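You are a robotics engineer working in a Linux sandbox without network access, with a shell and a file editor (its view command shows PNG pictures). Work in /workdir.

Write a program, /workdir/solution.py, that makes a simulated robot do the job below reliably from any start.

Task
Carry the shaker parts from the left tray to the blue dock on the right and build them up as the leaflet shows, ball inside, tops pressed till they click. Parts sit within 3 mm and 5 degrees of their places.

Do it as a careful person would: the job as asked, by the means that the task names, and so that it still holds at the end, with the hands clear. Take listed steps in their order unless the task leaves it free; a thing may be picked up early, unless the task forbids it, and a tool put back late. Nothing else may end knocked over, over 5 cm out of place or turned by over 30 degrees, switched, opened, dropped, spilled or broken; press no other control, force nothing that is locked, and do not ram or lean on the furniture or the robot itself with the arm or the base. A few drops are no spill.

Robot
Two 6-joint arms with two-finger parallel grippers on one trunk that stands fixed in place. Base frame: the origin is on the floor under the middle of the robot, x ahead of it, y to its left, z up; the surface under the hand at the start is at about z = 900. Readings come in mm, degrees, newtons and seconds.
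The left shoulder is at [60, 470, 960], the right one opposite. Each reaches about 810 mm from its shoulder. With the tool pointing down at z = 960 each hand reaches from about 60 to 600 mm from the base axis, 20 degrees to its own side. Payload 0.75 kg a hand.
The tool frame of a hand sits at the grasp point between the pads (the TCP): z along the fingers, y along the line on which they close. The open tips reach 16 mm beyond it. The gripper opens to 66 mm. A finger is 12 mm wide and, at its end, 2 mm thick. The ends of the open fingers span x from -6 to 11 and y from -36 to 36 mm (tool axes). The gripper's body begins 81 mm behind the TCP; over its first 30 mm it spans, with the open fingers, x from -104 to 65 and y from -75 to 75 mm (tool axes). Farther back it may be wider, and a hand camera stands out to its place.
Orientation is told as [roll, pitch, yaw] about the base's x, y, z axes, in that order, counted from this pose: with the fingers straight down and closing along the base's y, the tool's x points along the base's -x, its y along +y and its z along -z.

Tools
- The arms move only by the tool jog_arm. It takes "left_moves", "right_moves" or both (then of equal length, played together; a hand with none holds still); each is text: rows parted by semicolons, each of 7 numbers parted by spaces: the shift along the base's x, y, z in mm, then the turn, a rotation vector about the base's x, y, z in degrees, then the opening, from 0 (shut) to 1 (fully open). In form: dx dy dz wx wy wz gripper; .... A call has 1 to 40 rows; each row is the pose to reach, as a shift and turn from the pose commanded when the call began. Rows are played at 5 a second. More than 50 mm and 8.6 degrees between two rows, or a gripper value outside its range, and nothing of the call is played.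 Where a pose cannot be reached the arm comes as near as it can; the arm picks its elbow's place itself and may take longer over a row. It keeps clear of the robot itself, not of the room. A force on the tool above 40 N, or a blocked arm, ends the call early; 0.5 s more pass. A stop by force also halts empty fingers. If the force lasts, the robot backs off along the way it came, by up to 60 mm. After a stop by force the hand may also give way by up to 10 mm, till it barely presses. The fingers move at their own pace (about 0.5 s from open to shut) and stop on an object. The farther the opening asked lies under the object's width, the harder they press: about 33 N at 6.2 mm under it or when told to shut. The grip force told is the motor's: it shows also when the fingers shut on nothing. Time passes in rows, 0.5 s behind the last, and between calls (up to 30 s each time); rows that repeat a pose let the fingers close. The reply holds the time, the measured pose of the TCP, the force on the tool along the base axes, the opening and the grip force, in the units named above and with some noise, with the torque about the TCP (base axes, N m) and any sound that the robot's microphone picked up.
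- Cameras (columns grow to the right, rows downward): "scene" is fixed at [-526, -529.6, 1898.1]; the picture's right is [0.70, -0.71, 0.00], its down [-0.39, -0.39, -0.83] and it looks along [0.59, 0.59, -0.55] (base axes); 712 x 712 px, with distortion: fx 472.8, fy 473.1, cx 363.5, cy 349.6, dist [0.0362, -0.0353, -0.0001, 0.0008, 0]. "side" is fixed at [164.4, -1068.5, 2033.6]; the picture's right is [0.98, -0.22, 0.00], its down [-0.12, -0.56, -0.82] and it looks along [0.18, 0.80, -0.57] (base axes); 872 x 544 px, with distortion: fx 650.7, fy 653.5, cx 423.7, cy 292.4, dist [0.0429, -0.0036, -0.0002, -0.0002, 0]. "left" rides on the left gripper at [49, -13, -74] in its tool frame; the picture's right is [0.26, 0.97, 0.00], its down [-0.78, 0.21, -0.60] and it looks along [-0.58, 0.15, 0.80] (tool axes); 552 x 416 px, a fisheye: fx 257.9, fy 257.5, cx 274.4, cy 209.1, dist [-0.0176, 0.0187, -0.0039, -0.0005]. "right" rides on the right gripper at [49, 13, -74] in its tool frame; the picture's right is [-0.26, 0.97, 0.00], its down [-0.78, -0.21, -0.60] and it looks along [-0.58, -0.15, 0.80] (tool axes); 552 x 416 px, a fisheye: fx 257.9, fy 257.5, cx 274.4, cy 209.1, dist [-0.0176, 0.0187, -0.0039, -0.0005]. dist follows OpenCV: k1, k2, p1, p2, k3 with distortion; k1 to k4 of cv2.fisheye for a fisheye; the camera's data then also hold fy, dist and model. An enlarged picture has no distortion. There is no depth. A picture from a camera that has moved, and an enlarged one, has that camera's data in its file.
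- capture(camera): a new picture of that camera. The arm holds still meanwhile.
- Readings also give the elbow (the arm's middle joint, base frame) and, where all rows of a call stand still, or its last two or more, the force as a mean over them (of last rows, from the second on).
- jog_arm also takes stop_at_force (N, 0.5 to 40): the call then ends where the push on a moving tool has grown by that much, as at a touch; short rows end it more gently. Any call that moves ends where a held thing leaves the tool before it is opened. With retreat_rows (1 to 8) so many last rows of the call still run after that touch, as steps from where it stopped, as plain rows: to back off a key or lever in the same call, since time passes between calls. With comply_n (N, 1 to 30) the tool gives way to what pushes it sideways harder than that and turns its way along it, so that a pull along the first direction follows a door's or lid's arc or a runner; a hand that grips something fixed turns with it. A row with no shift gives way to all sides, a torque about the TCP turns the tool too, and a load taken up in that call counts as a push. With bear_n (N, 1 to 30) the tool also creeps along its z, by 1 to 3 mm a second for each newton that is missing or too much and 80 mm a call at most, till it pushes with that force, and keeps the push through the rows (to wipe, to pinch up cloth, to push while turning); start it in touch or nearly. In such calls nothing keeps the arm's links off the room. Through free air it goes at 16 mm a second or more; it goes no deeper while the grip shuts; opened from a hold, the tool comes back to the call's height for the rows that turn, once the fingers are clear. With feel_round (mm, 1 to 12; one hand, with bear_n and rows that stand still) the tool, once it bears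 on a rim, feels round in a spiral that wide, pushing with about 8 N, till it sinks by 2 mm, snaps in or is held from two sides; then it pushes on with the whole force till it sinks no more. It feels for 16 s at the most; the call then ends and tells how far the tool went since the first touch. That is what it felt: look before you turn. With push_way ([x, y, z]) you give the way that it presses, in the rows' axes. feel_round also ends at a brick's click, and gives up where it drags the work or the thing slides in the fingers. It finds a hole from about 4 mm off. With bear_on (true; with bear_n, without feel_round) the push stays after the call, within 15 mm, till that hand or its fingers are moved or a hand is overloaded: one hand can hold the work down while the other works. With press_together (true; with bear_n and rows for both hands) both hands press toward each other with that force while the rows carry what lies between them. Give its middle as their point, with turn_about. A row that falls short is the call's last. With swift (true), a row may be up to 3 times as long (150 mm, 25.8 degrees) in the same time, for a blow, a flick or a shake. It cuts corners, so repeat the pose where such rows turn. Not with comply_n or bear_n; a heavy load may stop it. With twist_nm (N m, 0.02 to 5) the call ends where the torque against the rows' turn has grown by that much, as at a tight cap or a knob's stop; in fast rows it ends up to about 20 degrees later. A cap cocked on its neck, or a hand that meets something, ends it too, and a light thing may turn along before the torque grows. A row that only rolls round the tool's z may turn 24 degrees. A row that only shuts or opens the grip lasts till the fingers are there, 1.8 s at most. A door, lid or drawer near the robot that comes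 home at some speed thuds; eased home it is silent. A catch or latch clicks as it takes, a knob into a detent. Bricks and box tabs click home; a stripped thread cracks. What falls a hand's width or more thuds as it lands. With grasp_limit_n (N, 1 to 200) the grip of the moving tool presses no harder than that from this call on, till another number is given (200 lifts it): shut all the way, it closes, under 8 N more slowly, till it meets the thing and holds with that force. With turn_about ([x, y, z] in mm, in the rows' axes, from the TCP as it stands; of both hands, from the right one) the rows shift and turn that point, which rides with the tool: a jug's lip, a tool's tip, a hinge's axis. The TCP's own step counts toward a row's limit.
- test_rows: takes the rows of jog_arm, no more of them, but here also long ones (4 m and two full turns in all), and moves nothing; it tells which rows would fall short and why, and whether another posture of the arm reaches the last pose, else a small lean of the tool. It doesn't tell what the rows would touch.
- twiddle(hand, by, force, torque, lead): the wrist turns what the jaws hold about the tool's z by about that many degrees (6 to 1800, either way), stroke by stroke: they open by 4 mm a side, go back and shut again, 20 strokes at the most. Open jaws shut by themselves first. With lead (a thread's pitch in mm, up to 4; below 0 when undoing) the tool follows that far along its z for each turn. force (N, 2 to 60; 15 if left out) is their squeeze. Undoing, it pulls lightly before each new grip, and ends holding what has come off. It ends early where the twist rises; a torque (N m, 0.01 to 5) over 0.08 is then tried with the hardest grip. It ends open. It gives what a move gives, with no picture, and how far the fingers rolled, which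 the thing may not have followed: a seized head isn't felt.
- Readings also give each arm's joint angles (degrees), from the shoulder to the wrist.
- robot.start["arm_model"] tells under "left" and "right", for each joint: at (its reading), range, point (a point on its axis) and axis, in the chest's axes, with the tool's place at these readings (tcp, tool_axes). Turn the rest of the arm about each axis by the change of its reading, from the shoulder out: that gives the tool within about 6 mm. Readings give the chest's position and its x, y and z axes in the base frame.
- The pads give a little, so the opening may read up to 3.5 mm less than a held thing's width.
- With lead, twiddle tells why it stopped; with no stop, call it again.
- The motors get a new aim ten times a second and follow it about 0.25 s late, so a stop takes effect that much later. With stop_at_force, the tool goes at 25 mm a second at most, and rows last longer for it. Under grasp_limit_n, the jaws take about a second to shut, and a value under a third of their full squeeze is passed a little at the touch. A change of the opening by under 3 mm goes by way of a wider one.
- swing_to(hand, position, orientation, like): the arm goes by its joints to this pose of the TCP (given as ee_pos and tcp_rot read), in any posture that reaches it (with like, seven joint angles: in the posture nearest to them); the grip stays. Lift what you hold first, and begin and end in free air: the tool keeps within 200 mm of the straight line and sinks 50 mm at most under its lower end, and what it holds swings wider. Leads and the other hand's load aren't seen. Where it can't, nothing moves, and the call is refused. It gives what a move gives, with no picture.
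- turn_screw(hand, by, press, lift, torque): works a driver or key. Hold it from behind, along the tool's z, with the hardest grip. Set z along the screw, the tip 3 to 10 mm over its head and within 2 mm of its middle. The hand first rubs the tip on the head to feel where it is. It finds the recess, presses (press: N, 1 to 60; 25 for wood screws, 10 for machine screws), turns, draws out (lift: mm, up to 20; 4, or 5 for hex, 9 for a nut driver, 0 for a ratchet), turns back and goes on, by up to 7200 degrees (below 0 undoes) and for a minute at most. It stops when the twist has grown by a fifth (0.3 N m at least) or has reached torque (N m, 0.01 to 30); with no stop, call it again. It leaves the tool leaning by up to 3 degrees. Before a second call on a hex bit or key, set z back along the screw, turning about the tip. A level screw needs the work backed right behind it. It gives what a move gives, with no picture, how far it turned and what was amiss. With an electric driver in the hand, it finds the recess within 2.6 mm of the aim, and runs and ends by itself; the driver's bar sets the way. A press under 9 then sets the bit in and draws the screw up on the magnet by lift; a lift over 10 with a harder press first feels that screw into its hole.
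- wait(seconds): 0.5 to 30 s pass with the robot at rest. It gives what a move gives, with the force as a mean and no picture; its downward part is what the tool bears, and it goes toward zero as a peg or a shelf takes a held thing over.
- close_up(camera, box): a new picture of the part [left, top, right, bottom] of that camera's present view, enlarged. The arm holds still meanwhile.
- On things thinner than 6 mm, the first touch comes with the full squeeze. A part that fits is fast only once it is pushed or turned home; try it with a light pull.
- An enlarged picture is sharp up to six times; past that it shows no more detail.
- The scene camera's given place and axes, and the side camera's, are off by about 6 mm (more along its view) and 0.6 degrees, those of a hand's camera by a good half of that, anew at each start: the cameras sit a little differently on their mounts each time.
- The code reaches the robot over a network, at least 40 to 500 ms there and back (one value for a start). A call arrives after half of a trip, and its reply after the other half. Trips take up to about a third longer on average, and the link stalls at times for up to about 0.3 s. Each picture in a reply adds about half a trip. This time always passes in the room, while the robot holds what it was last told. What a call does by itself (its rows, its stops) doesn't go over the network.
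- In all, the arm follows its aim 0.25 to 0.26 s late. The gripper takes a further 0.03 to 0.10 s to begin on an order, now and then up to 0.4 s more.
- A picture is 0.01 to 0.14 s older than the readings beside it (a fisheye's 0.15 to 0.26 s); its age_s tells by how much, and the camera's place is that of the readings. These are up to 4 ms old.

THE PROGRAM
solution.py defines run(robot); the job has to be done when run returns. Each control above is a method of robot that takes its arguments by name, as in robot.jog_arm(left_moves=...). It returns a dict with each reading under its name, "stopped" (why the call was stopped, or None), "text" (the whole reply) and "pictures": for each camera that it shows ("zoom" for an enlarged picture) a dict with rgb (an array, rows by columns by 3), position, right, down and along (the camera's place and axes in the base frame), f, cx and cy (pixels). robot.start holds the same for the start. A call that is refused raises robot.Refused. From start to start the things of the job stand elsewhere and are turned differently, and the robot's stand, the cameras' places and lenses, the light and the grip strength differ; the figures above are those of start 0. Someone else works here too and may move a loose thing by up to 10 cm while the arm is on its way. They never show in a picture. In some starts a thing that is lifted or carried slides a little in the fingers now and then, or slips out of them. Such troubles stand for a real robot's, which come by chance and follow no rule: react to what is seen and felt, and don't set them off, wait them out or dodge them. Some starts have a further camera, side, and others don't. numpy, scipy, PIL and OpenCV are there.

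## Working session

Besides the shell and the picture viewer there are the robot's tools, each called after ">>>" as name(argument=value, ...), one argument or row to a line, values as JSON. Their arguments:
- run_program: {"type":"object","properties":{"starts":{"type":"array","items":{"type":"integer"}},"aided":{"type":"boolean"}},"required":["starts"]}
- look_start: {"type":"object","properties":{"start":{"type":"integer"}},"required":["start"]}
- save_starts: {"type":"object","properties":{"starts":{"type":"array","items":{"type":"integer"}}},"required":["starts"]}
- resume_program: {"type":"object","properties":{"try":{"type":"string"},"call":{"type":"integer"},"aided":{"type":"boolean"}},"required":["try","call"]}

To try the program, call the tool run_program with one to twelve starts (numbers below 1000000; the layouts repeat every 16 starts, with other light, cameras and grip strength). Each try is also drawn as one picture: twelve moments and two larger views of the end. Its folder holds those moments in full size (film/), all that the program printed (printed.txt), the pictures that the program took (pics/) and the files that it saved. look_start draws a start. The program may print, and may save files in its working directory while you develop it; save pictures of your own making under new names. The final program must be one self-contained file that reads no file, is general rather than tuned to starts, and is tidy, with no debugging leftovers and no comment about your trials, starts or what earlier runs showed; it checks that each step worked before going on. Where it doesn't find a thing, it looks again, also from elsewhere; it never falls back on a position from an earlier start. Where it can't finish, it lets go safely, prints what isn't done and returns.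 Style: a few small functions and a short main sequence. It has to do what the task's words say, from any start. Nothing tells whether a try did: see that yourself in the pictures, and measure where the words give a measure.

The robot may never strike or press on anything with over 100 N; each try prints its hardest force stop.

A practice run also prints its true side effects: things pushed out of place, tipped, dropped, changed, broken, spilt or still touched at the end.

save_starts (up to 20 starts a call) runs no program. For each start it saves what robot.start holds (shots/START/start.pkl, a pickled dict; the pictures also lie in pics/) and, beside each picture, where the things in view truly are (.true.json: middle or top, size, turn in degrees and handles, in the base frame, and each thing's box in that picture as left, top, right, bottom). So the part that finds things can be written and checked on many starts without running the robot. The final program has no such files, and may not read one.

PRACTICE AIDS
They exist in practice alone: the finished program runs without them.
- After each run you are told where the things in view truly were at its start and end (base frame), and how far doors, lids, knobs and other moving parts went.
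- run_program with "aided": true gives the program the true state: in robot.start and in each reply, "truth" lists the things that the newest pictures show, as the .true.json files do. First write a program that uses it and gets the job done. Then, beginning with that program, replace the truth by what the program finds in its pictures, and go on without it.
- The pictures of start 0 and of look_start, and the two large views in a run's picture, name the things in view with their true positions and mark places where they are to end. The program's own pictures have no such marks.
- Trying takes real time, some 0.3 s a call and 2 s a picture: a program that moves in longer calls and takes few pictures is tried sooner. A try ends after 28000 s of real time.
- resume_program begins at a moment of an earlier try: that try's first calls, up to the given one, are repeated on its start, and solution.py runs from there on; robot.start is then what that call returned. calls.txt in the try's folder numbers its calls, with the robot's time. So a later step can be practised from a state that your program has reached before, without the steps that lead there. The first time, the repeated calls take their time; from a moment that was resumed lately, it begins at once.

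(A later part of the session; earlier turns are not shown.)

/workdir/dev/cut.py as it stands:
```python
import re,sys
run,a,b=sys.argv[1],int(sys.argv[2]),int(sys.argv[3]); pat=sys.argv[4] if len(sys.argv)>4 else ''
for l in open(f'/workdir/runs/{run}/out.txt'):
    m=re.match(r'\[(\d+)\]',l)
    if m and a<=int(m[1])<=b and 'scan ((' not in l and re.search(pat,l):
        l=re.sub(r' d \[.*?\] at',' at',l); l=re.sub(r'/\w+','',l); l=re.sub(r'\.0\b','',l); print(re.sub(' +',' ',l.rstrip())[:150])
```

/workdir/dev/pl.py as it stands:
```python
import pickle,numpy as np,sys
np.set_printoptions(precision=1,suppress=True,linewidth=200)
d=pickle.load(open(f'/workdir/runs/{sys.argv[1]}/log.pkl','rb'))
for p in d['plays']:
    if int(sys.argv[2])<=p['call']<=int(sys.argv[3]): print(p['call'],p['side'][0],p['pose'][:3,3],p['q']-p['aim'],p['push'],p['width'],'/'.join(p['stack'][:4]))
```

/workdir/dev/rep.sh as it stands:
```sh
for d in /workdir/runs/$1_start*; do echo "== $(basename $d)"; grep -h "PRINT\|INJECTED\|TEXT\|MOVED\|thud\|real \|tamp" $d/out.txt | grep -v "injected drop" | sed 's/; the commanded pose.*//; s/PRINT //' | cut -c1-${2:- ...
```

>>> run_program(
  starts=[320,321,322,323,324,325,326,327],
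  aided=true,
)

```text
start 320: the program ran to its end; ended at 1072 s after 647 calls; force stops 0; side effects: none; picture: runs/024_start320/film.png
truly, at the start (base frame, mm): shaker tin middle [351.0, 403.0, 957.0], turned -86.0 degrees; chilling ball middle [452.0, 402.0, 920.0], turned -67.0 degrees; copper jigger middle [394.0, 336.0, 939.0], turned 103.0 degrees; strainer top middle [365.0, 209.0, 930.0], turned -6.0 degrees; shaker cap middle [574.0, 373.0, 911.0], turned 25.0 degrees; plastic cup middle [400.0, 510.0, 944.0], turned -90.0 degrees; plastic cup middle [510.0, 510.0, 944.0], turned 10.0 degrees; drying tray middle [402.0, 311.0, 906.0], turned -86.0 degrees; plastic cup middle [360.0, 610.0, 944.0], turned 60.0 degrees; plastic cup middle [470.0, 600.0, 944.0], turned -40.0 degrees; shaker dock middle [420.0, -370.0, 920.0], turned -90.0 degrees; lane one send button middle [650.0, 437.0, 902.0], slid to -0.0 (shut 0.0, open 2.0); jigger middle [600.0, 630.0, 944.0], turned -90.0 degrees; tall glass middle [400.0, 740.0, 975.0], turned -90.0 degrees; lid middle [580.0, 750.0, 1129.0], turned -70.0 degrees; orange juice bottle middle [580.0, 750.0, 1016.0], turned -70.0 degrees
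truly, at the end (base frame, mm): shaker tin middle [421.0, -338.0, 969.0], turned -174.0 degrees; chilling ball middle [421.0, -336.0, 936.0], turned -149.0 degrees; copper jigger middle [420.0, -414.0, 951.0], turned 93.0 degrees; strainer top middle [421.0, -338.0, 1039.0], turned -66.0 degrees; shaker cap middle [421.0, -338.0, 1062.0], turned -63.0 degrees; plastic cup middle [400.0, 510.0, 944.0], turned -90.0 degrees; plastic cup middle [360.0, 610.0, 944.0], turned 60.0 degrees; shaker dock middle [420.0, -370.0, 920.0], turned -90.0 degrees; drying tray middle [402.0, 311.0, 906.0], turned -86.0 degrees; plastic cup middle [510.0, 510.0, 944.0], turned 10.0 degrees; plastic cup middle [470.0, 600.0, 944.0], turned -40.0 degrees; tall glass middle [400.0, 740.0, 975.0], turned -90.0 degrees
truly, parts that move: lane one send button slides from 0 (shut) to 2 (open) mm: -0 at the start, -0 to -0 on the way, -0 at the end; lane five send button slides from 0 (shut) to 2 (open) mm: -0 at the start, -0 to -0 on the way, -0 at the end; lane four send button slides from 0 (shut) to 2 (open) mm: -0 at the start, -0 to -0 on the way, -0 at the end; lane three send button slides from 0 (shut) to 2 (open) mm: -0 at the start, -0 to -0 on the way, -0 at the end; lane six send button slides from 0 (shut) to 2 (open) mm: -0 at the start, -0 to -0 on the way, -0 at the end; lane two send button slides from 0 (shut) to 2 (open) mm: -0 at the start, -0 to -0 on the way, -0 at the end; shaker lid turns from 0 (shut) to 100 (open) degrees: 100 at the start, 100 to 100 on the way, 100 at the end
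The shaker is built.

start 321: the program ran to its end; ended at 1009 s after 673 calls; force stops 0; side effects: none; picture: runs/024_start321/film.png
truly, at the start (base frame, mm): shaker tin middle [588.0, 390.0, 953.0], turned 57.0 degrees; chilling ball middle [487.0, 454.0, 920.0], turned 18.0 degrees; copper jigger middle [537.0, 42.0, 935.0], turned 157.0 degrees; strainer top middle [447.0, 254.0, 930.0], turned -135.0 degrees; shaker cap middle [376.0, 454.0, 915.0], turned 140.0 degrees; shaker dock middle [470.0, -320.0, 920.0], turned -90.0 degrees; drying tray middle [447.0, 341.0, 906.0], turned -90.0 degrees; plastic cup middle [450.0, 560.0, 944.0], turned -90.0 degrees; sponge middle [420.0, -760.0, 916.0]; plastic cup middle [410.0, 660.0, 944.0], turned 60.0 degrees
truly, at the end (base frame, mm): shaker tin middle [470.0, -287.0, 969.0], turned -9.0 degrees; chilling ball middle [471.0, -287.0, 936.0], turned -149.0 degrees; copper jigger middle [470.0, -364.0, 951.0], turned 128.0 degrees; strainer top middle [470.0, -287.0, 1039.0], turned -88.0 degrees; shaker cap middle [470.0, -287.0, 1062.0], turned 74.0 degrees; plastic cup middle [450.0, 560.0, 944.0], turned -90.0 degrees; shaker dock middle [470.0, -320.0, 920.0], turned -90.0 degrees; drying tray middle [447.0, 341.0, 906.0], turned -90.0 degrees; plastic cup middle [410.0, 660.0, 944.0], turned 60.0 degrees; plastic cup middle [560.0, 560.0, 944.0], turned 10.0 degrees; plastic cup middle [520.0, 650.0, 944.0], turned -40.0 degrees
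truly, parts that move: lane four send button slides from 0 (shut) to 2 (open) mm: -0 at the start, -0 to -0 on the way, -0 at the end; lane five send button slides from 0 (shut) to 2 (open) mm: -0 at the start, -0 to -0 on the way, -0 at the end; lane three send button slides from 0 (shut) to 2 (open) mm: -0 at the start, -0 to -0 on the way, -0 at the end; lane six send button slides from 0 (shut) to 2 (open) mm: -0 at the start, -0 to -0 on the way, -0 at the end; lane two send button slides from 0 (shut) to 2 (open) mm: -0 at the start, -0 to -0 on the way, -0 at the end; lane one send button slides from 0 (shut) to 2 (open) mm: -0 at the start, -0 to -0 on the way, -0 at the end; shaker lid turns from 0 (shut) to 100 (open) degrees: 100 at the start, 100 to 100 on the way, 100 at the end
Mishap: the tin does not show where it was expected.
The shaker is built.

start 322: the program ran to its end; ended at 1630 s after 1057 calls; force stops 0; side effects: none; picture: runs/024_start322/film.png
truly, at the start (base frame, mm): shaker tin middle [421.0, 320.0, 957.0], turned -156.0 degrees; chilling ball middle [514.0, 359.0, 916.0], turned 33.0 degrees; copper jigger middle [301.0, 334.0, 939.0], turned 41.0 degrees; strainer top middle [407.0, 167.0, 926.0], turned 40.0 degrees; shaker cap middle [240.0, 415.0, 911.0], turned -57.0 degrees; drying tray middle [355.0, 385.0, 906.0], turned -90.0 degrees; shaker dock middle [370.0, -270.0, 920.0], turned -90.0 degrees; sponge middle [320.0, -710.0, 916.0]; plastic cup middle [350.0, 610.0, 944.0], turned -90.0 degrees; lane five send button middle [579.0, -394.0, 902.0], slid to -0.0 (shut 0.0, open 2.0); plastic cup middle [460.0, 610.0, 944.0], turned 10.0 degrees; lane two send button middle [571.0, 302.0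, 902.0], slid to -0.0 (shut 0.0, open 2.0); plastic cup middle [310.0, 710.0, 944.0], turned 60.0 degrees; lane six send button middle [613.0, -627.0, 902.0], slid to -0.0 (shut 0.0, open 2.0); plastic cup middle [420.0, 700.0, 944.0], turned -40.0 degrees
truly, at the end (base frame, mm): shaker tin middle [370.0, -238.0, 969.0], turned 147.0 degrees; chilling ball middle [368.0, -238.0, 936.0], turned -30.0 degrees; copper jigger middle [369.0, -315.0, 951.0], turned 43.0 degrees; strainer top middle [370.0, -238.0, 1039.0], turned -14.0 degrees; shaker cap middle [370.0, -238.0, 1062.0], turned -130.0 degrees; drying tray middle [355.0, 385.0, 906.0], turned -90.0 degrees; plastic cup middle [350.0, 610.0, 944.0], turned -90.0 degrees; shaker dock middle [370.0, -270.0, 920.0], turned -90.0 degrees; plastic cup middle [460.0, 610.0, 944.0], turned 10.0 degrees; plastic cup middle [310.0, 710.0, 944.0], turned 60.0 degrees; sponge middle [320.0, -710.0, 916.0]; plastic cup middle [420.0, 700.0, 944.0], turned -40.0 degrees; lane five send button middle [579.0, -394.0, 902.0], slid to -0.0 (shut 0.0, open 2.0)
truly, parts that move: lane five send button slides from 0 (shut) to 2 (open) mm: -0 at the start, -0 to -0 on the way, -0 at the end; lane two send button slides from 0 (shut) to 2 (open) mm: -0 at the start, -0 to -0 on the way, -0 at the end; lane six send button slides from 0 (shut) to 2 (open) mm: -0 at the start, -0 to -0 on the way, -0 at the end; lane four send button slides from 0 (shut) to 2 (open) mm: -0 at the start, -0 to -0 on the way, -0 at the end; lane three send button slides from 0 (shut) to 2 (open) mm: -0 at the start, -0 to -0 on the way, -0 at the end; lane one send button slides from 0 (shut) to 2 (open) mm: -0 at the start, -0 to -0 on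 the way, -0 at the end
Mishap: the strainer does not show where it was expected.
Mishap: the strainer is not in the left hand.
Mishap: the left arm was stopped: stopped in row 3 (left hand): the held thing left the tool; the commanded pose is now the measured one.
Mishap: the fingers did not get round the strainer.
The shaker is built.

start 323: the program ran to its end; ended at 686 s after 513 calls; force stops 0; side effects: none; picture: runs/024_start323/film.png
truly, at the start (base frame, mm): shaker tin middle [252.0, 371.0, 953.0], turned -40.0 degrees; chilling ball middle [361.0, 292.0, 920.0], turned -59.0 degrees; copper jigger middle [431.0, -8.0, 935.0], turned 92.0 degrees; strainer top middle [288.0, 87.0, 930.0], turned -110.0 degrees; shaker cap middle [362.0, 66.0, 915.0], turned -100.0 degrees; drying tray middle [341.0, 177.0, 906.0], turned -89.0 degrees; plastic cup middle [350.0, 410.0, 944.0], turned -90.0 degrees; plastic cup middle [460.0, 410.0, 944.0], turned 10.0 degrees; plastic cup middle [310.0, 510.0, 944.0], turned 60.0 degrees; lane three send button middle [557.0, -130.0, 902.0], slid to -0.0 (shut 0.0, open 2.0); plastic cup middle [420.0, 500.0, 944.0], turned -40.0 degrees; lane two send button middle [571.0, 102.0, 902.0], slid to -0.0 (shut 0.0, open 2.0); lane one send button middle [600.0, 336.0, 902.0], slid to -0.0 (shut 0.0, open 2.0)
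truly, at the end (base frame, mm): shaker tin middle [371.0, -438.0, 969.0], turned 176.0 degrees; chilling ball middle [373.0, -434.0, 936.0], turned 98.0 degrees; copper jigger middle [370.0, -515.0, 951.0], turned 124.0 degrees; strainer top middle [371.0, -438.0, 1039.0], turned 177.0 degrees; shaker cap middle [371.0, -438.0, 1062.0], turned -178.0 degrees; plastic cup middle [310.0, 510.0, 944.0], turned 60.0 degrees; plastic cup middle [350.0, 410.0, 944.0], turned -90.0 degrees; shaker dock middle [370.0, -470.0, 920.0], turned -90.0 degrees; plastic cup middle [420.0, 500.0, 944.0], turned -40.0 degrees; tall glass middle [350.0, 640.0, 975.0], turned -90.0 degrees; plastic cup middle [460.0, 410.0, 944.0], turned 10.0 degrees; lid middle [530.0, 650.0, 1129.0], turned -70.0 degrees; drying tray middle [341.0, 177.0, 906.0], turned -89.0 degrees; orange juice bottle middle [530.0, 650.0, 1016.0], turned -70.0 degrees; jigger middle [550.0, 530.0, 944.0], turned -90.0 degrees; lane four send button middle [561.0, -362.0, 902.0], slid to -0.0 (shut 0.0, open 2.0)
truly, parts that move: lane three send button slides from 0 (shut) to 2 (open) mm: -0 at the start, -0 to -0 on the way, -0 at the end; lane two send button slides from 0 (shut) to 2 (open) mm: -0 at the start, -0 to -0 on the way, -0 at the end; lane one send button slides from 0 (shut) to 2 (open) mm: -0 at the start, -0 to -0 on the way, -0 at the end; lane four send button slides from 0 (shut) to 2 (open) mm: -0 at the start, -0 to -0 on the way, -0 at the end; lane five send button slides from 0 (shut) to 2 (open) mm: -0 at the start, -0 to -0 on the way, -0 at the end; lane six send button slides from 0 (shut) to 2 (open) mm: -0 at the start, -0 to -0 on the way, -0 at the end
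The shaker is built.

start 324: the program ran to its end; ended at 1204 s after 801 calls; force stops 0; side effects: none; picture: runs/024_start324/film.png
truly, at the start (base frame, mm): shaker tin middle [360.0, 380.0, 957.0], turned -90.0 degrees; chilling ball middle [456.0, 403.0, 920.0], turned -147.0 degrees; copper jigger middle [534.0, 162.0, 935.0], turned -84.0 degrees; strainer top middle [372.0, 227.0, 930.0], turned 91.0 degrees; shaker cap middle [285.0, 202.0, 911.0], turned 43.0 degrees; plastic cup middle [400.0, 510.0, 944.0], turned -90.0 degrees; drying tray middle [405.0, 285.0, 906.0], turned -90.0 degrees; shaker dock middle [420.0, -370.0, 920.0], turned -90.0 degrees; plastic cup middle [510.0, 510.0, 944.0], turned 10.0 degrees; plastic cup middle [360.0, 610.0, 944.0], turned 60.0 degrees; plastic cup middle [470.0, 600.0, 944.0], turned -40.0 degrees; lane one send button middle [650.0, 437.0, 902.0], slid to -0.0 (shut 0.0, open 2.0); lane two send button middle [621.0, 202.0, 902.0], slid to -0.0 (shut 0.0, open 2.0); lane five send button middle [629.0, -494.0, 902.0], slid to -0.0 (shut 0.0, open 2.0); tall glass middle [400.0, 740.0, 975.0], turned -90.0 degrees; sponge middle [370.0, -810.0, 916.0]
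truly, at the end (base frame, mm): shaker tin middle [420.0, -337.0, 969.0], turned -177.0 degrees; chilling ball middle [420.0, -334.0, 936.0], turned 108.0 degrees; copper jigger middle [419.0, -415.0, 951.0], turned -75.0 degrees; strainer top middle [420.0, -337.0, 1039.0], turned 31.0 degrees; shaker cap middle [420.0, -337.0, 1062.0], turned -58.0 degrees; plastic cup middle [400.0, 510.0, 944.0], turned -90.0 degrees; plastic cup middle [360.0, 610.0, 944.0], turned 60.0 degrees; shaker dock middle [420.0, -370.0, 920.0], turned -90.0 degrees; drying tray middle [405.0, 285.0, 906.0], turned -90.0 degrees; plastic cup middle [510.0, 510.0, 944.0], turned 10.0 degrees; plastic cup middle [470.0, 600.0, 944.0], turned -40.0 degrees; tall glass middle [400.0, 740.0, 975.0], turned -90.0 degrees
truly, parts that move: lane one send button slides from 0 (shut) to 2 (open) mm: -0 at the start, -0 to -0 on the way, -0 at the end; lane two send button slides from 0 (shut) to 2 (open) mm: -0 at the start, -0 to -0 on the way, -0 at the end; lane five send button slides from 0 (shut) to 2 (open) mm: -0 at the start, -0 to -0 on the way, -0 at the end; lane four send button slides from 0 (shut) to 2 (open) mm: -0 at the start, -0 to -0 on the way, -0 at the end; lane three send button slides from 0 (shut) to 2 (open) mm: -0 at the start, -0 to -0 on the way, -0 at the end; lane six send button slides from 0 (shut) to 2 (open) mm: -0 at the start, -0 to -0 on the way, -0 at the end
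Mishap: the fingers did not get round the tin.
Mishap: the strainer is not in the left hand.
Mishap: the left arm was stopped: stopped in row 1 (left hand): the held thing left the tool; the commanded pose is now the measured one.
Mishap: the strainer is not in the left hand.
Mishap: the left arm was stopped: stopped in row 1 (left hand): the held thing left the tool; the commanded pose is now the measured one.
The shaker is built.

start 325: the program ran to its end; ended at 846 s after 633 calls; force stops 0; side effects: none; picture: runs/024_start325/film.png
truly, at the start (base frame, mm): shaker tin middle [433.0, 377.0, 957.0], turned -18.0 degrees; chilling ball middle [557.0, 342.0, 916.0], turned 44.0 degrees; copper jigger middle [550.0, 192.0, 935.0], turned 174.0 degrees; strainer top middle [365.0, 181.0, 930.0], turned -89.0 degrees; shaker cap middle [406.0, 249.0, 915.0], turned -11.0 degrees; drying tray middle [398.0, 272.0, 906.0], turned -89.0 degrees; shaker dock middle [420.0, -370.0, 920.0], turned -90.0 degrees; plastic cup middle [400.0, 510.0, 944.0], turned -90.0 degrees; plastic cup middle [510.0, 510.0, 944.0], turned 10.0 degrees; plastic cup middle [360.0, 610.0, 944.0], turned 60.0 degrees; lane two send button middle [621.0, 202.0, 902.0], slid to -0.0 (shut 0.0, open 2.0); plastic cup middle [470.0, 600.0, 944.0], turned -40.0 degrees; lane five send button middle [629.0, -494.0, 902.0], slid to -0.0 (shut 0.0, open 2.0); sponge middle [370.0, -810.0, 916.0]; lane one send button middle [650.0, 437.0, 902.0], slid to -0.0 (shut 0.0, open 2.0)
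truly, at the end (base frame, mm): shaker tin middle [421.0, -339.0, 969.0], turned -111.0 degrees; chilling ball middle [420.0, -339.0, 936.0], turned -45.0 degrees; copper jigger middle [420.0, -414.0, 951.0], turned 175.0 degrees; strainer top middle [421.0, -339.0, 1039.0], turned -150.0 degrees; shaker cap middle [421.0, -339.0, 1062.0], turned -84.0 degrees; plastic cup middle [400.0, 510.0, 944.0], turned -90.0 degrees; plastic cup middle [360.0, 610.0, 944.0], turned 60.0 degrees; shaker dock middle [420.0, -370.0, 920.0], turned -90.0 degrees; drying tray middle [398.0, 272.0, 906.0], turned -89.0 degrees; plastic cup middle [510.0, 510.0, 944.0], turned 10.0 degrees; plastic cup middle [470.0, 600.0, 944.0], turned -40.0 degrees; tall glass middle [400.0, 740.0, 975.0], turned -90.0 degrees
truly, parts that move: lane two send button slides from 0 (shut) to 2 (open) mm: -0 at the start, -0 to -0 on the way, -0 at the end; lane five send button slides from 0 (shut) to 2 (open) mm: -0 at the start, -0 to -0 on the way, -0 at the end; lane one send button slides from 0 (shut) to 2 (open) mm: -0 at the start, -0 to -0 on the way, -0 at the end; lane four send button slides from 0 (shut) to 2 (open) mm: -0 at the start, -0 to -0 on the way, -0 at the end; lane three send button slides from 0 (shut) to 2 (open) mm: -0 at the start, -0 to -0 on the way, -0 at the end; lane six send button slides from 0 (shut) to 2 (open) mm: -0 at the start, -0 to -0 on the way, -0 at the end
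The shaker is built.

start 326: the program ran to its end; ended at 880 s after 616 calls; force stops 0; side effects: none; picture: runs/024_start326/film.png
truly, at the start (base frame, mm): shaker tin middle [573.0, 245.0, 953.0], turned 57.0 degrees; chilling ball middle [438.0, 339.0, 920.0], turned -12.0 degrees; copper jigger middle [288.0, 140.0, 935.0], turned -180.0 degrees; strainer top middle [417.0, 52.0, 926.0], turned -171.0 degrees; shaker cap middle [528.0, 337.0, 911.0], turned -56.0 degrees; drying tray middle [405.0, 235.0, 906.0], turned -90.0 degrees; plastic cup middle [400.0, 460.0, 944.0], turned -90.0 degrees; plastic cup middle [510.0, 460.0, 944.0], turned 10.0 degrees; plastic cup middle [360.0, 560.0, 944.0], turned 60.0 degrees; plastic cup middle [470.0, 550.0, 944.0], turned -40.0 degrees; lane two send button middle [621.0, 152.0, 902.0], slid to -0.0 (shut 0.0, open 2.0); lane three send button middle [607.0, -80.0, 902.0], slid to -0.0 (shut 0.0, open 2.0); lane one send button middle [650.0, 386.0, 902.0], slid to -0.0 (shut 0.0, open 2.0)
truly, at the end (base frame, mm): shaker tin middle [421.0, -388.0, 969.0], turned -25.0 degrees; chilling ball middle [420.0, -389.0, 936.0], turned 160.0 degrees; copper jigger middle [419.0, -465.0, 951.0], turned -150.0 degrees; strainer top middle [421.0, -388.0, 1039.0], turned 145.0 degrees; shaker cap middle [421.0, -388.0, 1062.0], turned -80.0 degrees; plastic cup middle [400.0, 460.0, 944.0], turned -90.0 degrees; plastic cup middle [360.0, 560.0, 944.0], turned 60.0 degrees; shaker dock middle [420.0, -420.0, 920.0], turned -90.0 degrees; plastic cup middle [470.0, 550.0, 944.0], turned -40.0 degrees; plastic cup middle [510.0, 460.0, 944.0], turned 10.0 degrees; tall glass middle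 [400.0, 690.0, 975.0], turned -90.0 degrees; drying tray middle [405.0, 235.0, 906.0], turned -90.0 degrees; lid middle [580.0, 700.0, 1129.0], turned -70.0 degrees
truly, parts that move: lane two send button slides from 0 (shut) to 2 (open) mm: -0 at the start, -0 to -0 on the way, -0 at the end; lane three send button slides from 0 (shut) to 2 (open) mm: -0 at the start, -0 to -0 on the way, -0 at the end; lane one send button slides from 0 (shut) to 2 (open) mm: -0 at the start, -0 to -0 on the way, -0 at the end; lane four send button slides from 0 (shut) to 2 (open) mm: -0 at the start, -0 to -0 on the way, -0 at the end; lane five send button slides from 0 (shut) to 2 (open) mm: -0 at the start, -0 to -0 on the way, -0 at the end; shaker lid turns from 0 (shut) to 100 (open) degrees: 100 at the start, 100 to 100 on the way, 100 at the end; lane six send button slides from 0 (shut) to 2 (open) mm: -0 at the start, -0 to -0 on the way, -0 at the end
Mishap: the tin does not show where it was expected.
The shaker is built.

start 327: the program ran to its end; ended at 1196 s after 729 calls; force stops 0; side effects: none; picture: runs/024_start327/film.png
truly, at the start (base frame, mm): shaker tin middle [442.0, 134.0, 957.0], turned 178.0 degrees; chilling ball middle [566.0, 285.0, 916.0], turned -116.0 degrees; copper jigger middle [379.0, 320.0, 939.0], turned -178.0 degrees; strainer top middle [355.0, 150.0, 930.0], turned -91.0 degrees; shaker cap middle [532.0, 179.0, 911.0], turned 161.0 degrees; drying tray middle [392.0, 240.0, 906.0], turned -91.0 degrees; plastic cup middle [400.0, 460.0, 944.0], turned -90.0 degrees; lane three send button middle [607.0, -80.0, 902.0], slid to -0.0 (shut 0.0, open 2.0); plastic cup middle [510.0, 460.0,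 944.0], turned 10.0 degrees; lane two send button middle [621.0, 152.0, 902.0], slid to -0.0 (shut 0.0, open 2.0); plastic cup middle [360.0, 560.0, 944.0], turned 60.0 degrees; shaker dock middle [420.0, -420.0, 920.0], turned -90.0 degrees; plastic cup middle [470.0, 550.0, 944.0], turned -40.0 degrees
truly, at the end (base frame, mm): shaker tin middle [421.0, -389.0, 969.0], turned 110.0 degrees; chilling ball middle [419.0, -390.0, 936.0], turned 153.0 degrees; copper jigger middle [421.0, -465.0, 951.0], turned -169.0 degrees; strainer top middle [421.0, -389.0, 1039.0], turned -157.0 degrees; shaker cap middle [421.0, -389.0, 1062.0], turned 86.0 degrees; plastic cup middle [400.0, 460.0, 944.0], turned -90.0 degrees; plastic cup middle [360.0, 560.0, 944.0], turned 60.0 degrees; shaker dock middle [420.0, -420.0, 920.0], turned -90.0 degrees; plastic cup middle [470.0, 550.0, 944.0], turned -40.0 degrees; plastic cup middle [510.0, 460.0, 944.0], turned 10.0 degrees; drying tray middle [392.0, 240.0, 906.0], turned -91.0 degrees; tall glass middle [400.0, 690.0, 975.0], turned -90.0 degrees; lid middle [580.0, 700.0, 1129.0], turned -70.0 degrees
truly, parts that move: lane three send button slides from 0 (shut) to 2 (open) mm: -0 at the start, -0 to -0 on the way, -0 at the end; lane two send button slides from 0 (shut) to 2 (open) mm: -0 at the start, -0 to -0 on the way, -0 at the end; lane four send button slides from 0 (shut) to 2 (open) mm: -0 at the start, -0 to -0 on the way, -0 at the end; lane five send button slides from 0 (shut) to 2 (open) mm: -0 at the start, -0 to -0 on the way, -0 at the end; lane one send button slides from 0 (shut) to 2 (open) mm: -0 at the start, -0 to -0 on the way, -0 at the end; lane six send button slides from 0 (shut)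 to 2 (open) mm: -0 at the start, -0 to -0 on the way, -0 at the end
Mishap: the tin does not show where it was expected.
The shaker is built.
```

```bash
cd /workdir; bash dev/rep.sh 024 90 | grep -v "is built"; python dev/cut.py 024_start324 100 125 "pick|PRINT|plan" | cut -c1-150;  python dev/pl.py 024_start324 108 122 | cut -c1-120
```

```text
== 024_start320
[647] real 804 cpu 86 pictures 135
== 024_start321
[152] Mishap: the tin does not show where it was expected.
[673] real 818 cpu 95 pictures 147
== 024_start322
[329] Mishap: the strainer does not show where it was expected.
[365] Mishap: the strainer is not in the left hand.
[366] Mishap: the left arm was stopped: stopped in row 3 (left hand): the held thing left 
[462] Mishap: the fingers did not get round the strainer.
[1057] real 1478 cpu 379 pictures 332
== 024_start323
[513] real 569 cpu 63 pictures 119
== 024_start324
[121] Mishap: the fingers did not get round the tin.
[373] Mishap: the strainer is not in the left hand.
[374] Mishap: the left arm was stopped: stopped in row 1 (left hand): the held thing left 
[416] Mishap: the strainer is not in the left hand.
[417] Mishap: the left arm was stopped: stopped in row 1 (left hand): the held thing left 
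[801] real 1001 cpu 171 pictures 204
== 024_start325
[633] real 719 cpu 86 pictures 136
== 024_start326
[112] Mishap: the tin does not show where it was expected.
[616] real 732 cpu 87 pictures 137
== 024_start327
[160] Mishap: the tin does not show where it was expected.
[729] real 930 cpu 92 pictures 165
[107] plan ('left', 'tin', '1.5', 'tilt 15')
[107] plan ('right', 'tin', '43673179098.8', 'tilt 15')
[110] #40 l pick tin 0.80 at [357.4 380.3 957. ] lean 0.1 ([360, 380, 957], 0)
[115] #41 l pick tin 0.79 at [357.3 380.4 957.1] lean 0.1 ([360, 380, 957], 0)
[121] #42 l pick tin 0.76 at [357. 380.5 957.1] lean 0.1 ([360, 380, 957], 0)
[121] PRINT Mishap: the fingers did not get round the tin.
108 l [ 358.3  379.5 1069.3] [-0.  -0.3 -0.2  0.3  0.4 -0.2] 4.1 66.3 follow/travel/pick/shift
111 l [ 358.3  379.6 1068.5] [-0.  -0.3 -0.1  0.3  0.4 -0.3] 3.1 66.3 grip/pick/shift/fetch
112 l [ 358.4  380.3 1052.2] [-0.1 -0.1 -0.5  0.2  0.6 -0.1] 3.8 66.3 follow/move/pick/shift
113 l [ 357.8  380.9 1043.8] [-0.1 -0.1 -0.3  0.   0.4 -0.1] 3.7 66.3 follow/move/settle/pick
116 l [ 357.7  381.2 1042.9] [-0.1 -0.1 -0.2 -0.1  0.4 -0. ] 2.3 66.3 grip/pick/shift/fetch
117 l [ 356.7  380.1 1006.5] [ 0.2 -0.1 -0.2 -0.4  0.4  0.7] 3.6 66.3 follow/move/pick/shift
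118 l [ 357.2  380.2 1003.6] [ 0.1  0.1 -0.5 -0.2  0.7  0.2] 3.5 66.3 follow/move/settle/pick
122 l [ 356.5  380.  1095.6] [-0.2 -0.3  1.2  0.1 -0.7 -0.2] -5.1 66.3 follow/move/park/let_go
```

```bash
cd /workdir && python dev/cut.py 024_start322 330 860 "pick strainer|check_hold|PRINT|plan|placing|landed|free|HEARD" | cut -c1-140; grep -c "notice" runs/024_start322/out.txt
```

```text
[349] plan ('right', 'strainer', '13', 'tilt 50')
[352] free_spot [313.23 30. 923.16]
[352] plan ('left', 'strainer', '0.1', 'tilt 0')
[352] plan ('right', 'strainer', '13.1', 'tilt 50')
[365] PRINT Mishap: the strainer is not in the left hand.
[366] PRINT Mishap: the left arm was stopped: stopped in row 3 (left hand): the held thing left the tool; the commanded pose is now the meas
[443] plan ('right', 'strainer', '15.1', 'tilt 50')
[446] free_spot [313.23 30. 923.16]
[446] plan ('left', 'strainer', '0.1', 'tilt 4')
[446] plan ('right', 'strainer', '15.2', 'tilt 50')
[462] PRINT Mishap: the fingers did not get round the strainer.
[526] plan ('right', 'strainer', '16.5', 'tilt 55')
[529] free_spot [313.23 30. 923.16]
[529] plan ('left', 'strainer', '0.1', 'tilt 0')
[529] plan ('right', 'strainer', '16.6', 'tilt 55')
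[548] #173 l check_hold strainer 0.88 [0.88, 0.87] at [464.1 142.4 962.9] lean 0.9 ([469, 141, 962], 0)
[548] placing lean 0 tilt 2
[551] #174 l check_hold strainer 0.89 [0.89, 0.88] at [313.7 31.8 962.3] lean 1.2 ([320, 29, 962], 1)
[557] landed [ 0.74 -1.03 0.48] 11.4
[770] plan ('right', 'strainer', '0.5', 'tilt 10')
[790] #279 r check_hold strainer 0.89 [0.89, 0.9] at [316. 26. 962.7] lean 0.4 ([321, 26, 962], 0)
[790] placing lean 0 tilt 10
[797] #281 r check_hold strainer 0.92 [0.92, 0.89] at [ 362.7 -237.5 1062.9] lean 0.2 ([370, -237, 1062], 0)
[815] landed [ 0.05 -0.31 1.2 ] 8
[817] #282 r check_hold strainer 0.91 [0.91, 0.91] at [ 363.5 -237.6 1040.8] lean 0.6 ([370, -237, 1040], 1)
[823] HEARD snap jog_arm ['play', 'nudge', 'press', 'put_on'] [5, 2.3, 14.8]
[843] plan ('right', 'cap', '43673179100.9', 'tilt 5')
[849] free_spot [313.88 -10. 917. ]
[849] plan ('left', 'cap', '3.9', 'tilt 5')
[849] plan ('right', 'cap', '43673179101.2', 'tilt 5')
129
```

```bash
cd /workdir && awk -F'[][]' '$2>=355 && $2<=775' runs/024_start322/out.txt | grep "strainer [01]\|^.* scan\|PRINT" | awk '!($5=="strainer" && $6<0.5)' | sed 's/ d \[[^]]*\]//; s/notice.scan //; s/\.0\b//g; s/array//' | tr -s ' ' | cut -c1-125
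```

```text
[355] #90 l pick/shift strainer 0.72 at [455.6 131.4 926. ] lean 0.1 ([460, 130, 926], 0)
[359] #91 l pick/shift strainer 0.77 at [455.1 131.3 926.2] lean 0.2 ([460, 130, 926], 0)
[363] #92 l pick/shift strainer 0.77 at [455.3 131.5 926.5] lean 0.2 ([460, 130, 926], 0)
[365] PRINT Mishap: the strainer is not in the left hand.
[366] PRINT Mishap: the left arm was stopped: stopped in row 3 (left hand): the held thing left the tool; the commanded pose 
[382] #96 l strainer 0.77 at [465.2 141.8 925.5] lean 0.1 ([469, 141, 926], 0)
[384] scan ((([456.17, 130.04, 900. ]), (0, 30)), ['jigger', 'cap'], 2)
[388] #100 l strainer 0.77 at [465.5 142.1 925.7] lean 0 ([469, 141, 926], 0)
[389] scan ((([456.17, 130.04, 900. ]), (45, 25)), ['jigger', 'cap'], 2)
[393] #103 l strainer 0.75 at [464.7 140.6 925.8] lean 0 ([469, 141, 926], 0)
[394] scan ((([456.17, 130.04, 900. ]), (-45, 35)), ['jigger', 'cap'], 2)
[398] #106 l strainer 0.78 at [465.2 141.5 925.6] lean 0.1 ([469, 141, 926], 0)
[399] #107 l strainer 0.52 [0.37, 0.52, 0.13] at [448.7 151. 923.3] lean 176.6 ([469, 141, 926], 0)
[399] scan ((([466.36, 146.74, 900. ]), (0, 30)), ['jigger', 'cap'], 2)
[404] scan ((([468.93, -13.26, 900. ]), (0, 30)), ['jigger', 'cap'], 2)
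[409] #111 l strainer 0.84 at [466.3 141.2 925.9] lean 0.1 ([469, 141, 926], 0)
[411] #113 l strainer 0.86 [0.86, 0.77, 0.1] at [466.4 141.5 925.8] lean 0.1 ([469, 141, 926], 0)
[411] scan ((([306.36, 146.74, 900. ]), (0, 30)), ['jigger', 'cap', 'strainer'], 2)
[415] #115 l strainer 0.76 at [465.5 142.2 925.7] lean 0 ([469, 141, 926], 0)
[416] scan ((([466.44, 141.47, 900. ]), (45, 25)), ['jigger', 'cap'], 2)
[420] #118 l strainer 0.73 at [465. 140.7 926. ] lean 0 ([469, 141, 926], 0)
[421] scan ((([466.44, 141.47, 900. ]), (-45, 35)), ['jigger', 'cap'], 2)
[425] #121 l strainer 0.77 at [464.9 141.3 925.6] lean 0.1 ([469, 141, 926], 0)
[426] #122 l strainer 0.55 [0.42, 0.55, 0.13] at [448.7 150.5 923.6] lean 176.2 ([469, 141, 926], 0)
[427] scan ((([466.44, 141.47, 900. ]), (0, 30)), ['jigger', 'cap'], 2)
[431] scan ((([463.79, 306.74, 900. ]), (0, 30)), ['jigger', 'cap'], 2)
[436] #127 r strainer 0.80 at [465.7 141.8 926.1] lean 0 ([469, 141, 926], 0)
[437] #128 r strainer 0.77 [0.77, 0.75, 0.09] at [465.7 141.7 926.1] lean 0 ([469, 141, 926], 0)
[437] scan ((([308.93, -13.26, 900. ]), (0, 30)), ['jigger', 'cap', 'strainer'], 2)
[442] #130 l strainer 0.78 at [465.3 141.9 925.9] lean 0 ([469, 141, 926], 0)
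[443] #131 l strainer 0.81 [0.74, 0.81, 0.09] at [465. 141.6 926.7] lean 0.8 ([469, 141, 926], 0)
[443] scan ((([465.72, 141.74, 900. ]), (45, 25)), ['jigger', 'cap', 'strainer'], 2)
[446] scan ((([358.55, 10. , 900. ]),), ['jigger', 'cap', 'strainer'], 2)
[449] #133 l pick/shift strainer 0.84 [0.74, 0.84] at [463.8 142.3 926.6] lean 0.8 ([469, 141, 926], 0)
[454] #134 l pick/shift strainer 0.79 [0.79, 0.8] at [463.7 142. 926.9] lean 0.8 ([469, 141, 926], 0)
[462] #135 l pick/shift strainer 0.83 [0.73, 0.83] at [463. 142.4 928.8] lean 2.1 ([469, 141, 926], 0)
[462] PRINT Mishap: the fingers did not get round the strainer.
[477] #139 l strainer 0.76 at [465.1 141.5 925.6] lean 0.1 ([469, 141, 926], 0)
[478] #140 l strainer 0.52 [0.43, 0.52, 0.24] at [448. 151. 926.3] lean 178 ([469, 141, 926], 0)
[479] scan ((([463.04, 142.42, 900. ]), (0, 30)), ['jigger', 'cap'], 2)
[483] #143 l strainer 0.81 at [465.4 142.1 925.8] lean 0 ([469, 141, 926], 0)
[485] scan ((([463.04, 142.42, 900. ]), (45, 25)), ['jigger', 'cap'], 2)
[489] #147 l strainer 0.79 at [465.1 140.5 926. ] lean 0 ([469, 141, 926], 0)
[490] scan ((([463.04, 142.42, 900. ]), (-45, 35)), ['jigger', 'cap'], 2)
[494] #150 l strainer 0.77 at [464.9 141.5 925.6] lean 0.1 ([469, 141, 926], 0)
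[495] #151 l strainer 0.59 [0.45, 0.59, 0.14] at [448.9 150.4 923.1] lean 175.4 ([469, 141, 926], 0)
[495] scan ((([466.36, 146.74, 900. ]), (0, 30)), ['jigger', 'cap', 'strainer'], 2)
[499] #153 l strainer 0.79 at [465.2 141.7 925.8] lean 0 ([469, 141, 926], 0)
[500] #154 l strainer 0.58 [0.46, 0.58, 0.28] at [446.3 137.7 922. ] lean 174.8 ([469, 141, 926], 0)
[500] scan ((([448.92, 150.41, 900. ]), (45, 25)), ['jigger', 'cap'], 2)
[504] #156 l strainer 0.80 at [465.3 140.8 925.9] lean 0 ([469, 141, 926], 0)
[505] scan ((([448.92, 150.41, 900. ]), (-45, 35)), ['jigger', 'cap'], 2)
[509] #159 l strainer 0.77 at [465.2 141.5 925.6] lean 0.1 ([469, 141, 926], 0)
[511] scan ((([448.92, 150.41, 900. ]), (0, 30)), ['jigger', 'cap'], 2)
[515] scan ((([468.93, -13.26, 900. ]), (0, 30)), ['jigger', 'cap'], 2)
[520] #164 l strainer 0.87 at [466.1 141.3 926. ] lean 0.1 ([469, 141, 926], 0)
[521] #165 l strainer 0.84 [0.84, 0.75, 0.1] at [466.1 141.3 926. ] lean 0.1 ([469, 141, 926], 0)
[521] scan ((([306.36, 146.74, 900. ]), (0, 30)), ['jigger', 'cap', 'strainer'], 2)
[525] #167 l strainer 0.75 at [465.8 142.1 925.7] lean 0 ([469, 141, 926], 0)
[526] #168 l strainer 0.74 [0.74, 0.79, 0.08] at [465.7 142.2 925.6] lean 0.1 ([469, 141, 926], 0)
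[526] scan ((([466.11, 141.27, 900. ]), (45, 25)), ['jigger', 'cap', 'strainer'], 2)
[529] scan ((([358.55, 10. , 900. ]),), ['jigger', 'cap', 'strainer'], 2)
[532] #170 l pick/shift strainer 0.87 [0.71, 0.87] at [464.1 142.3 926.8] lean 0.7 ([469, 141, 926], 0)
[537] #171 l pick/shift strainer 0.84 [0.84, 0.85] at [463.6 141.9 926.7] lean 0.7 ([469, 141, 926], 0)
[544] #172 l pick/shift strainer 0.77 [0.77, 0.78] at [463.7 142.3 927. ] lean 0.7 ([469, 141, 926], 0)
[548] #173 l check_hold/pick strainer 0.88 [0.88, 0.87] at [464.1 142.4 962.9] lean 0.9 ([469, 141, 962], 0)
[551] #174 l check_hold/set_down strainer 0.89 [0.89, 0.88] at [313.7 31.8 962.3] lean 1.2 ([320, 29, 962], 1)
[567] #176 l strainer 0.77 at [315. 27.7 925.9] lean 0 ([320, 26, 926], 0)
[568] #177 l strainer 0.51 [0.37, 0.51, 0.2] at [302.1 42. 924.4] lean 176.1 ([320, 26, 926], 0)
[568] scan ((([313.93, 28.77, 900. ]), (0, 30)), ['jigger', 'cap'], 2)
[572] #179 l strainer 0.72 at [314.8 27.7 926.1] lean 0.1 ([320, 26, 926], 0)
[573] #180 l strainer 0.63 [0.37, 0.63, 0.26] at [297. 29.4 922.7] lean 175.1 ([320, 26, 926], 0)
[573] scan ((([313.93, 28.77, 900. ]), (45, 25)), ['jigger', 'cap', 'strainer'], 2)
[577] #182 l strainer 0.75 at [314.9 27.5 925.8] lean 0.1 ([320, 26, 926], 0)
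[578] scan ((([296.96, 29.4 , 900. ]), (0, 30)), ['jigger', 'cap'], 2)
[582] #185 l strainer 0.77 at [314.7 26.9 925.9] lean 0 ([320, 26, 926], 0)
[583] #186 l strainer 0.52 [0.39, 0.52, 0.23] at [315.7 47.1 927.4] lean 176.8 ([320, 26, 926], 0)
[583] scan ((([296.96, 29.4 , 900. ]), (-45, 35)), ['jigger', 'cap'], 2)
[587] #188 l strainer 0.76 at [315.1 27.7 925.9] lean 0 ([320, 26, 926], 0)
[588] scan ((([296.96, 29.4 , 900. ]), (45, 25)), ['jigger', 'cap'], 2)
[592] #191 l strainer 0.81 at [314.3 26.9 925.6] lean 0 ([320, 26, 926], 0)
[593] scan ((([313.93, 28.77, 900. ]), (-45, 35)), ['jigger', 'cap'], 2)
[598] #194 r strainer 0.76 at [315.5 26.8 925.8] lean 0 ([320, 26, 926], 0)
[598] scan ((([308.93, -13.26, 900. ]), (0, 30)), ['jigger', 'cap'], 2)
[603] #196 l strainer 0.77 at [315. 27.4 926.3] lean 0.1 ([320, 26, 926], 0)
[604] scan ((([306.36, 146.74, 900. ]), (0, 30)), ['jigger', 'cap'], 2)
[609] #199 r strainer 0.54 [0.47, 0.54, 0.28] at [313.9 8.3 923.5] lean 174.8 ([320, 26, 926], 0)
[609] scan ((([468.93, -13.26, 900. ]), (0, 30)), ['jigger', 'cap'], 2)
[613] scan ((([466.36, 146.74, 900. ]), (0, 30)), ['jigger', 'cap'], 2)
[618] scan ((([ 311.5 , -173.26, 900. ]), (0, 30)), ['jigger', 'cap'], 2)
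[621] scan ((([ 471.5 , -173.26, 900. ]), (0, 30)), ['jigger', 'cap'], 2)
[625] scan ((([303.79, 306.74, 900. ]), (0, 30)), ['jigger', 'cap'], 2)
[628] scan ((([463.79, 306.74, 900. ]), (0, 30)), ['jigger', 'cap'], 2)
[633] scan ((([ 313.06, -333.26, 900. ]), (0, 30)), ['jigger', 'cap'], 2)
[639] scan ((([ 473.06, -333.26, 900. ]), (0, 30)), ['jigger', 'cap'], 2)
[644] scan ((([302.5 , 466.74, 900. ]), (0, 30)), ['jigger', 'cap'], 2)
[647] scan ((([462.5 , 466.74, 900. ]), (0, 30)), ['jigger', 'cap'], 2)
[652] scan ((([302.5 , 626.74, 900. ]), (0, 30)), ['jigger', 'cap'], 4)
[655] scan ((([462.5 , 626.74, 900. ]), (0, 30)), ['jigger', 'cap'], 4)
[659] #220 l strainer 0.73 at [314.9 27.3 925.6] lean 0.1 ([320, 26, 926], 0)
[660] scan ((([313.93, 28.77, 900. ]), (0, 30)), ['jigger', 'cap'], 4)
[664] #223 l strainer 0.70 at [315.2 27.7 925.8] lean 0 ([320, 26, 926], 0)
[665] scan ((([313.93, 28.77, 900. ]), (45, 25)), ['jigger', 'cap'], 5)
[669] #226 l strainer 0.79 at [314.4 26.7 925.6] lean 0 ([320, 26, 926], 0)
[670] scan ((([313.93, 28.77, 900. ]), (-45, 35)), ['jigger', 'cap'], 5)
[675] #229 r strainer 0.78 at [314.6 27.2 925.7] lean 0.1 ([320, 26, 926], 0)
[676] #230 r strainer 0.50 [0.42, 0.5, 0.24] at [314.9 6.8 927.4] lean 177.6 ([320, 26, 926], 0)
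[676] scan ((([308.93, -13.26, 900. ]), (45, 25)), ['jigger', 'cap'], 5)
[681] #232 l strainer 0.73 at [315. 27.9 926. ] lean 0 ([320, 26, 926], 0)
[682] #233 l strainer 0.51 [0.38, 0.51, 0.22] at [298.8 38.8 924.5] lean 174.9 ([320, 26, 926], 0)
[682] scan ((([306.36, 146.74, 900. ]), (45, 25)), ['jigger', 'cap'], 5)
[687] #235 r strainer 0.85 at [314.4 27.5 925.9] lean 0.1 ([320, 26, 926], 0)
[688] scan ((([468.93, -13.26, 900. ]), (45, 25)), ['jigger', 'cap'], 5)
[693] scan ((([466.36, 146.74, 900. ]), (45, 25)), ['jigger', 'cap'], 5)
[701] scan ((([ 311.5 , -173.26, 900. ]), (45, 25)), ['jigger', 'cap'], 5)
[705] scan ((([ 471.5 , -173.26, 900. ]), (45, 25)), ['jigger', 'cap'], 5)
[709] scan ((([303.79, 306.74, 900. ]), (45, 25)), ['jigger', 'cap'], 5)
[712] scan ((([463.79, 306.74, 900. ]), (45, 25)), ['jigger', 'cap'], 5)
[716] scan ((([ 313.06, -333.26, 900. ]), (45, 25)), ['jigger', 'cap'], 5)
[720] scan ((([ 473.06, -333.26, 900. ]), (45, 25)), ['jigger', 'cap'], 5)
[725] scan ((([302.5 , 466.74, 900. ]), (45, 25)), ['jigger', 'cap'], 5)
[728] scan ((([462.5 , 466.74, 900. ]), (45, 25)), ['jigger', 'cap'], 5)
[732] scan ((([302.5 , 626.74, 900. ]), (45, 25)), ['jigger', 'cap'], 5)
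[735] scan ((([462.5 , 626.74, 900. ]), (45, 25)), ['jigger', 'cap'], 5)
[739] #258 l strainer 0.74 at [314.9 27.5 925.5] lean 0.1 ([320, 26, 926], 0)
[740] scan ((([313.93, 28.77, 900. ]), (0, 30)), ['jigger', 'cap'], 5)
[744] #261 l strainer 0.77 at [315.2 28. 925.7] lean 0.1 ([320, 26, 926], 0)
[744] scan ((([313.93, 28.77, 900. ]), (45, 25)), ['jigger', 'cap'], 5)
[748] #263 l strainer 0.80 at [314.6 26.7 925.8] lean 0 ([320, 26, 926], 0)
[749] scan ((([313.93, 28.77, 900. ]), (-45, 35)), ['jigger', 'cap'], 5)
[754] #266 r strainer 0.76 at [314.6 27. 925.9] lean 0.1 ([320, 26, 926], 0)
[755] #267 r strainer 0.82 [0.75, 0.82, 0.05] at [314.3 26.6 926.4] lean 0.9 ([320, 26, 926], 0)
[755] scan ((([308.93, -13.26, 900. ]), (-45, 35)), ['jigger', 'cap', 'strainer'], 5)
[760] #269 l strainer 0.76 at [314.7 27.7 925.9] lean 0.1 ([320, 26, 926], 0)
[761] #270 l strainer 0.50 [0.4, 0.5, 0.13] at [301.4 41.7 924.7] lean 176.5 ([320, 26, 926], 0)
[761] scan ((([314.35, 26.6 , 900. ]), (0, 30)), ['jigger', 'cap'], 5)
[765] #272 l strainer 0.74 at [315.3 27.7 925.5] lean 0.1 ([320, 26, 926], 0)
[765] scan ((([314.35, 26.6 , 900. ]), (45, 25)), ['jigger', 'cap'], 5)
[769] #274 l strainer 0.80 at [314.6 26.9 925.8] lean 0 ([320, 26, 926], 0)
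[770] #275 l strainer 0.78 [0.78, 0.84, 0.41] at [314.6 26.9 925.8] lean 0 ([320, 26, 926], 0)
[770] scan ((([314.35, 26.6 , 900. ]), (-45, 35)), ['jigger', 'cap', 'strainer'], 5)
[774] #276 r pick/fetch strainer 0.80 [0.74, 0.8] at [314.2 26.2 926. ] lean 0.7 ([320, 26, 926], 0)
```

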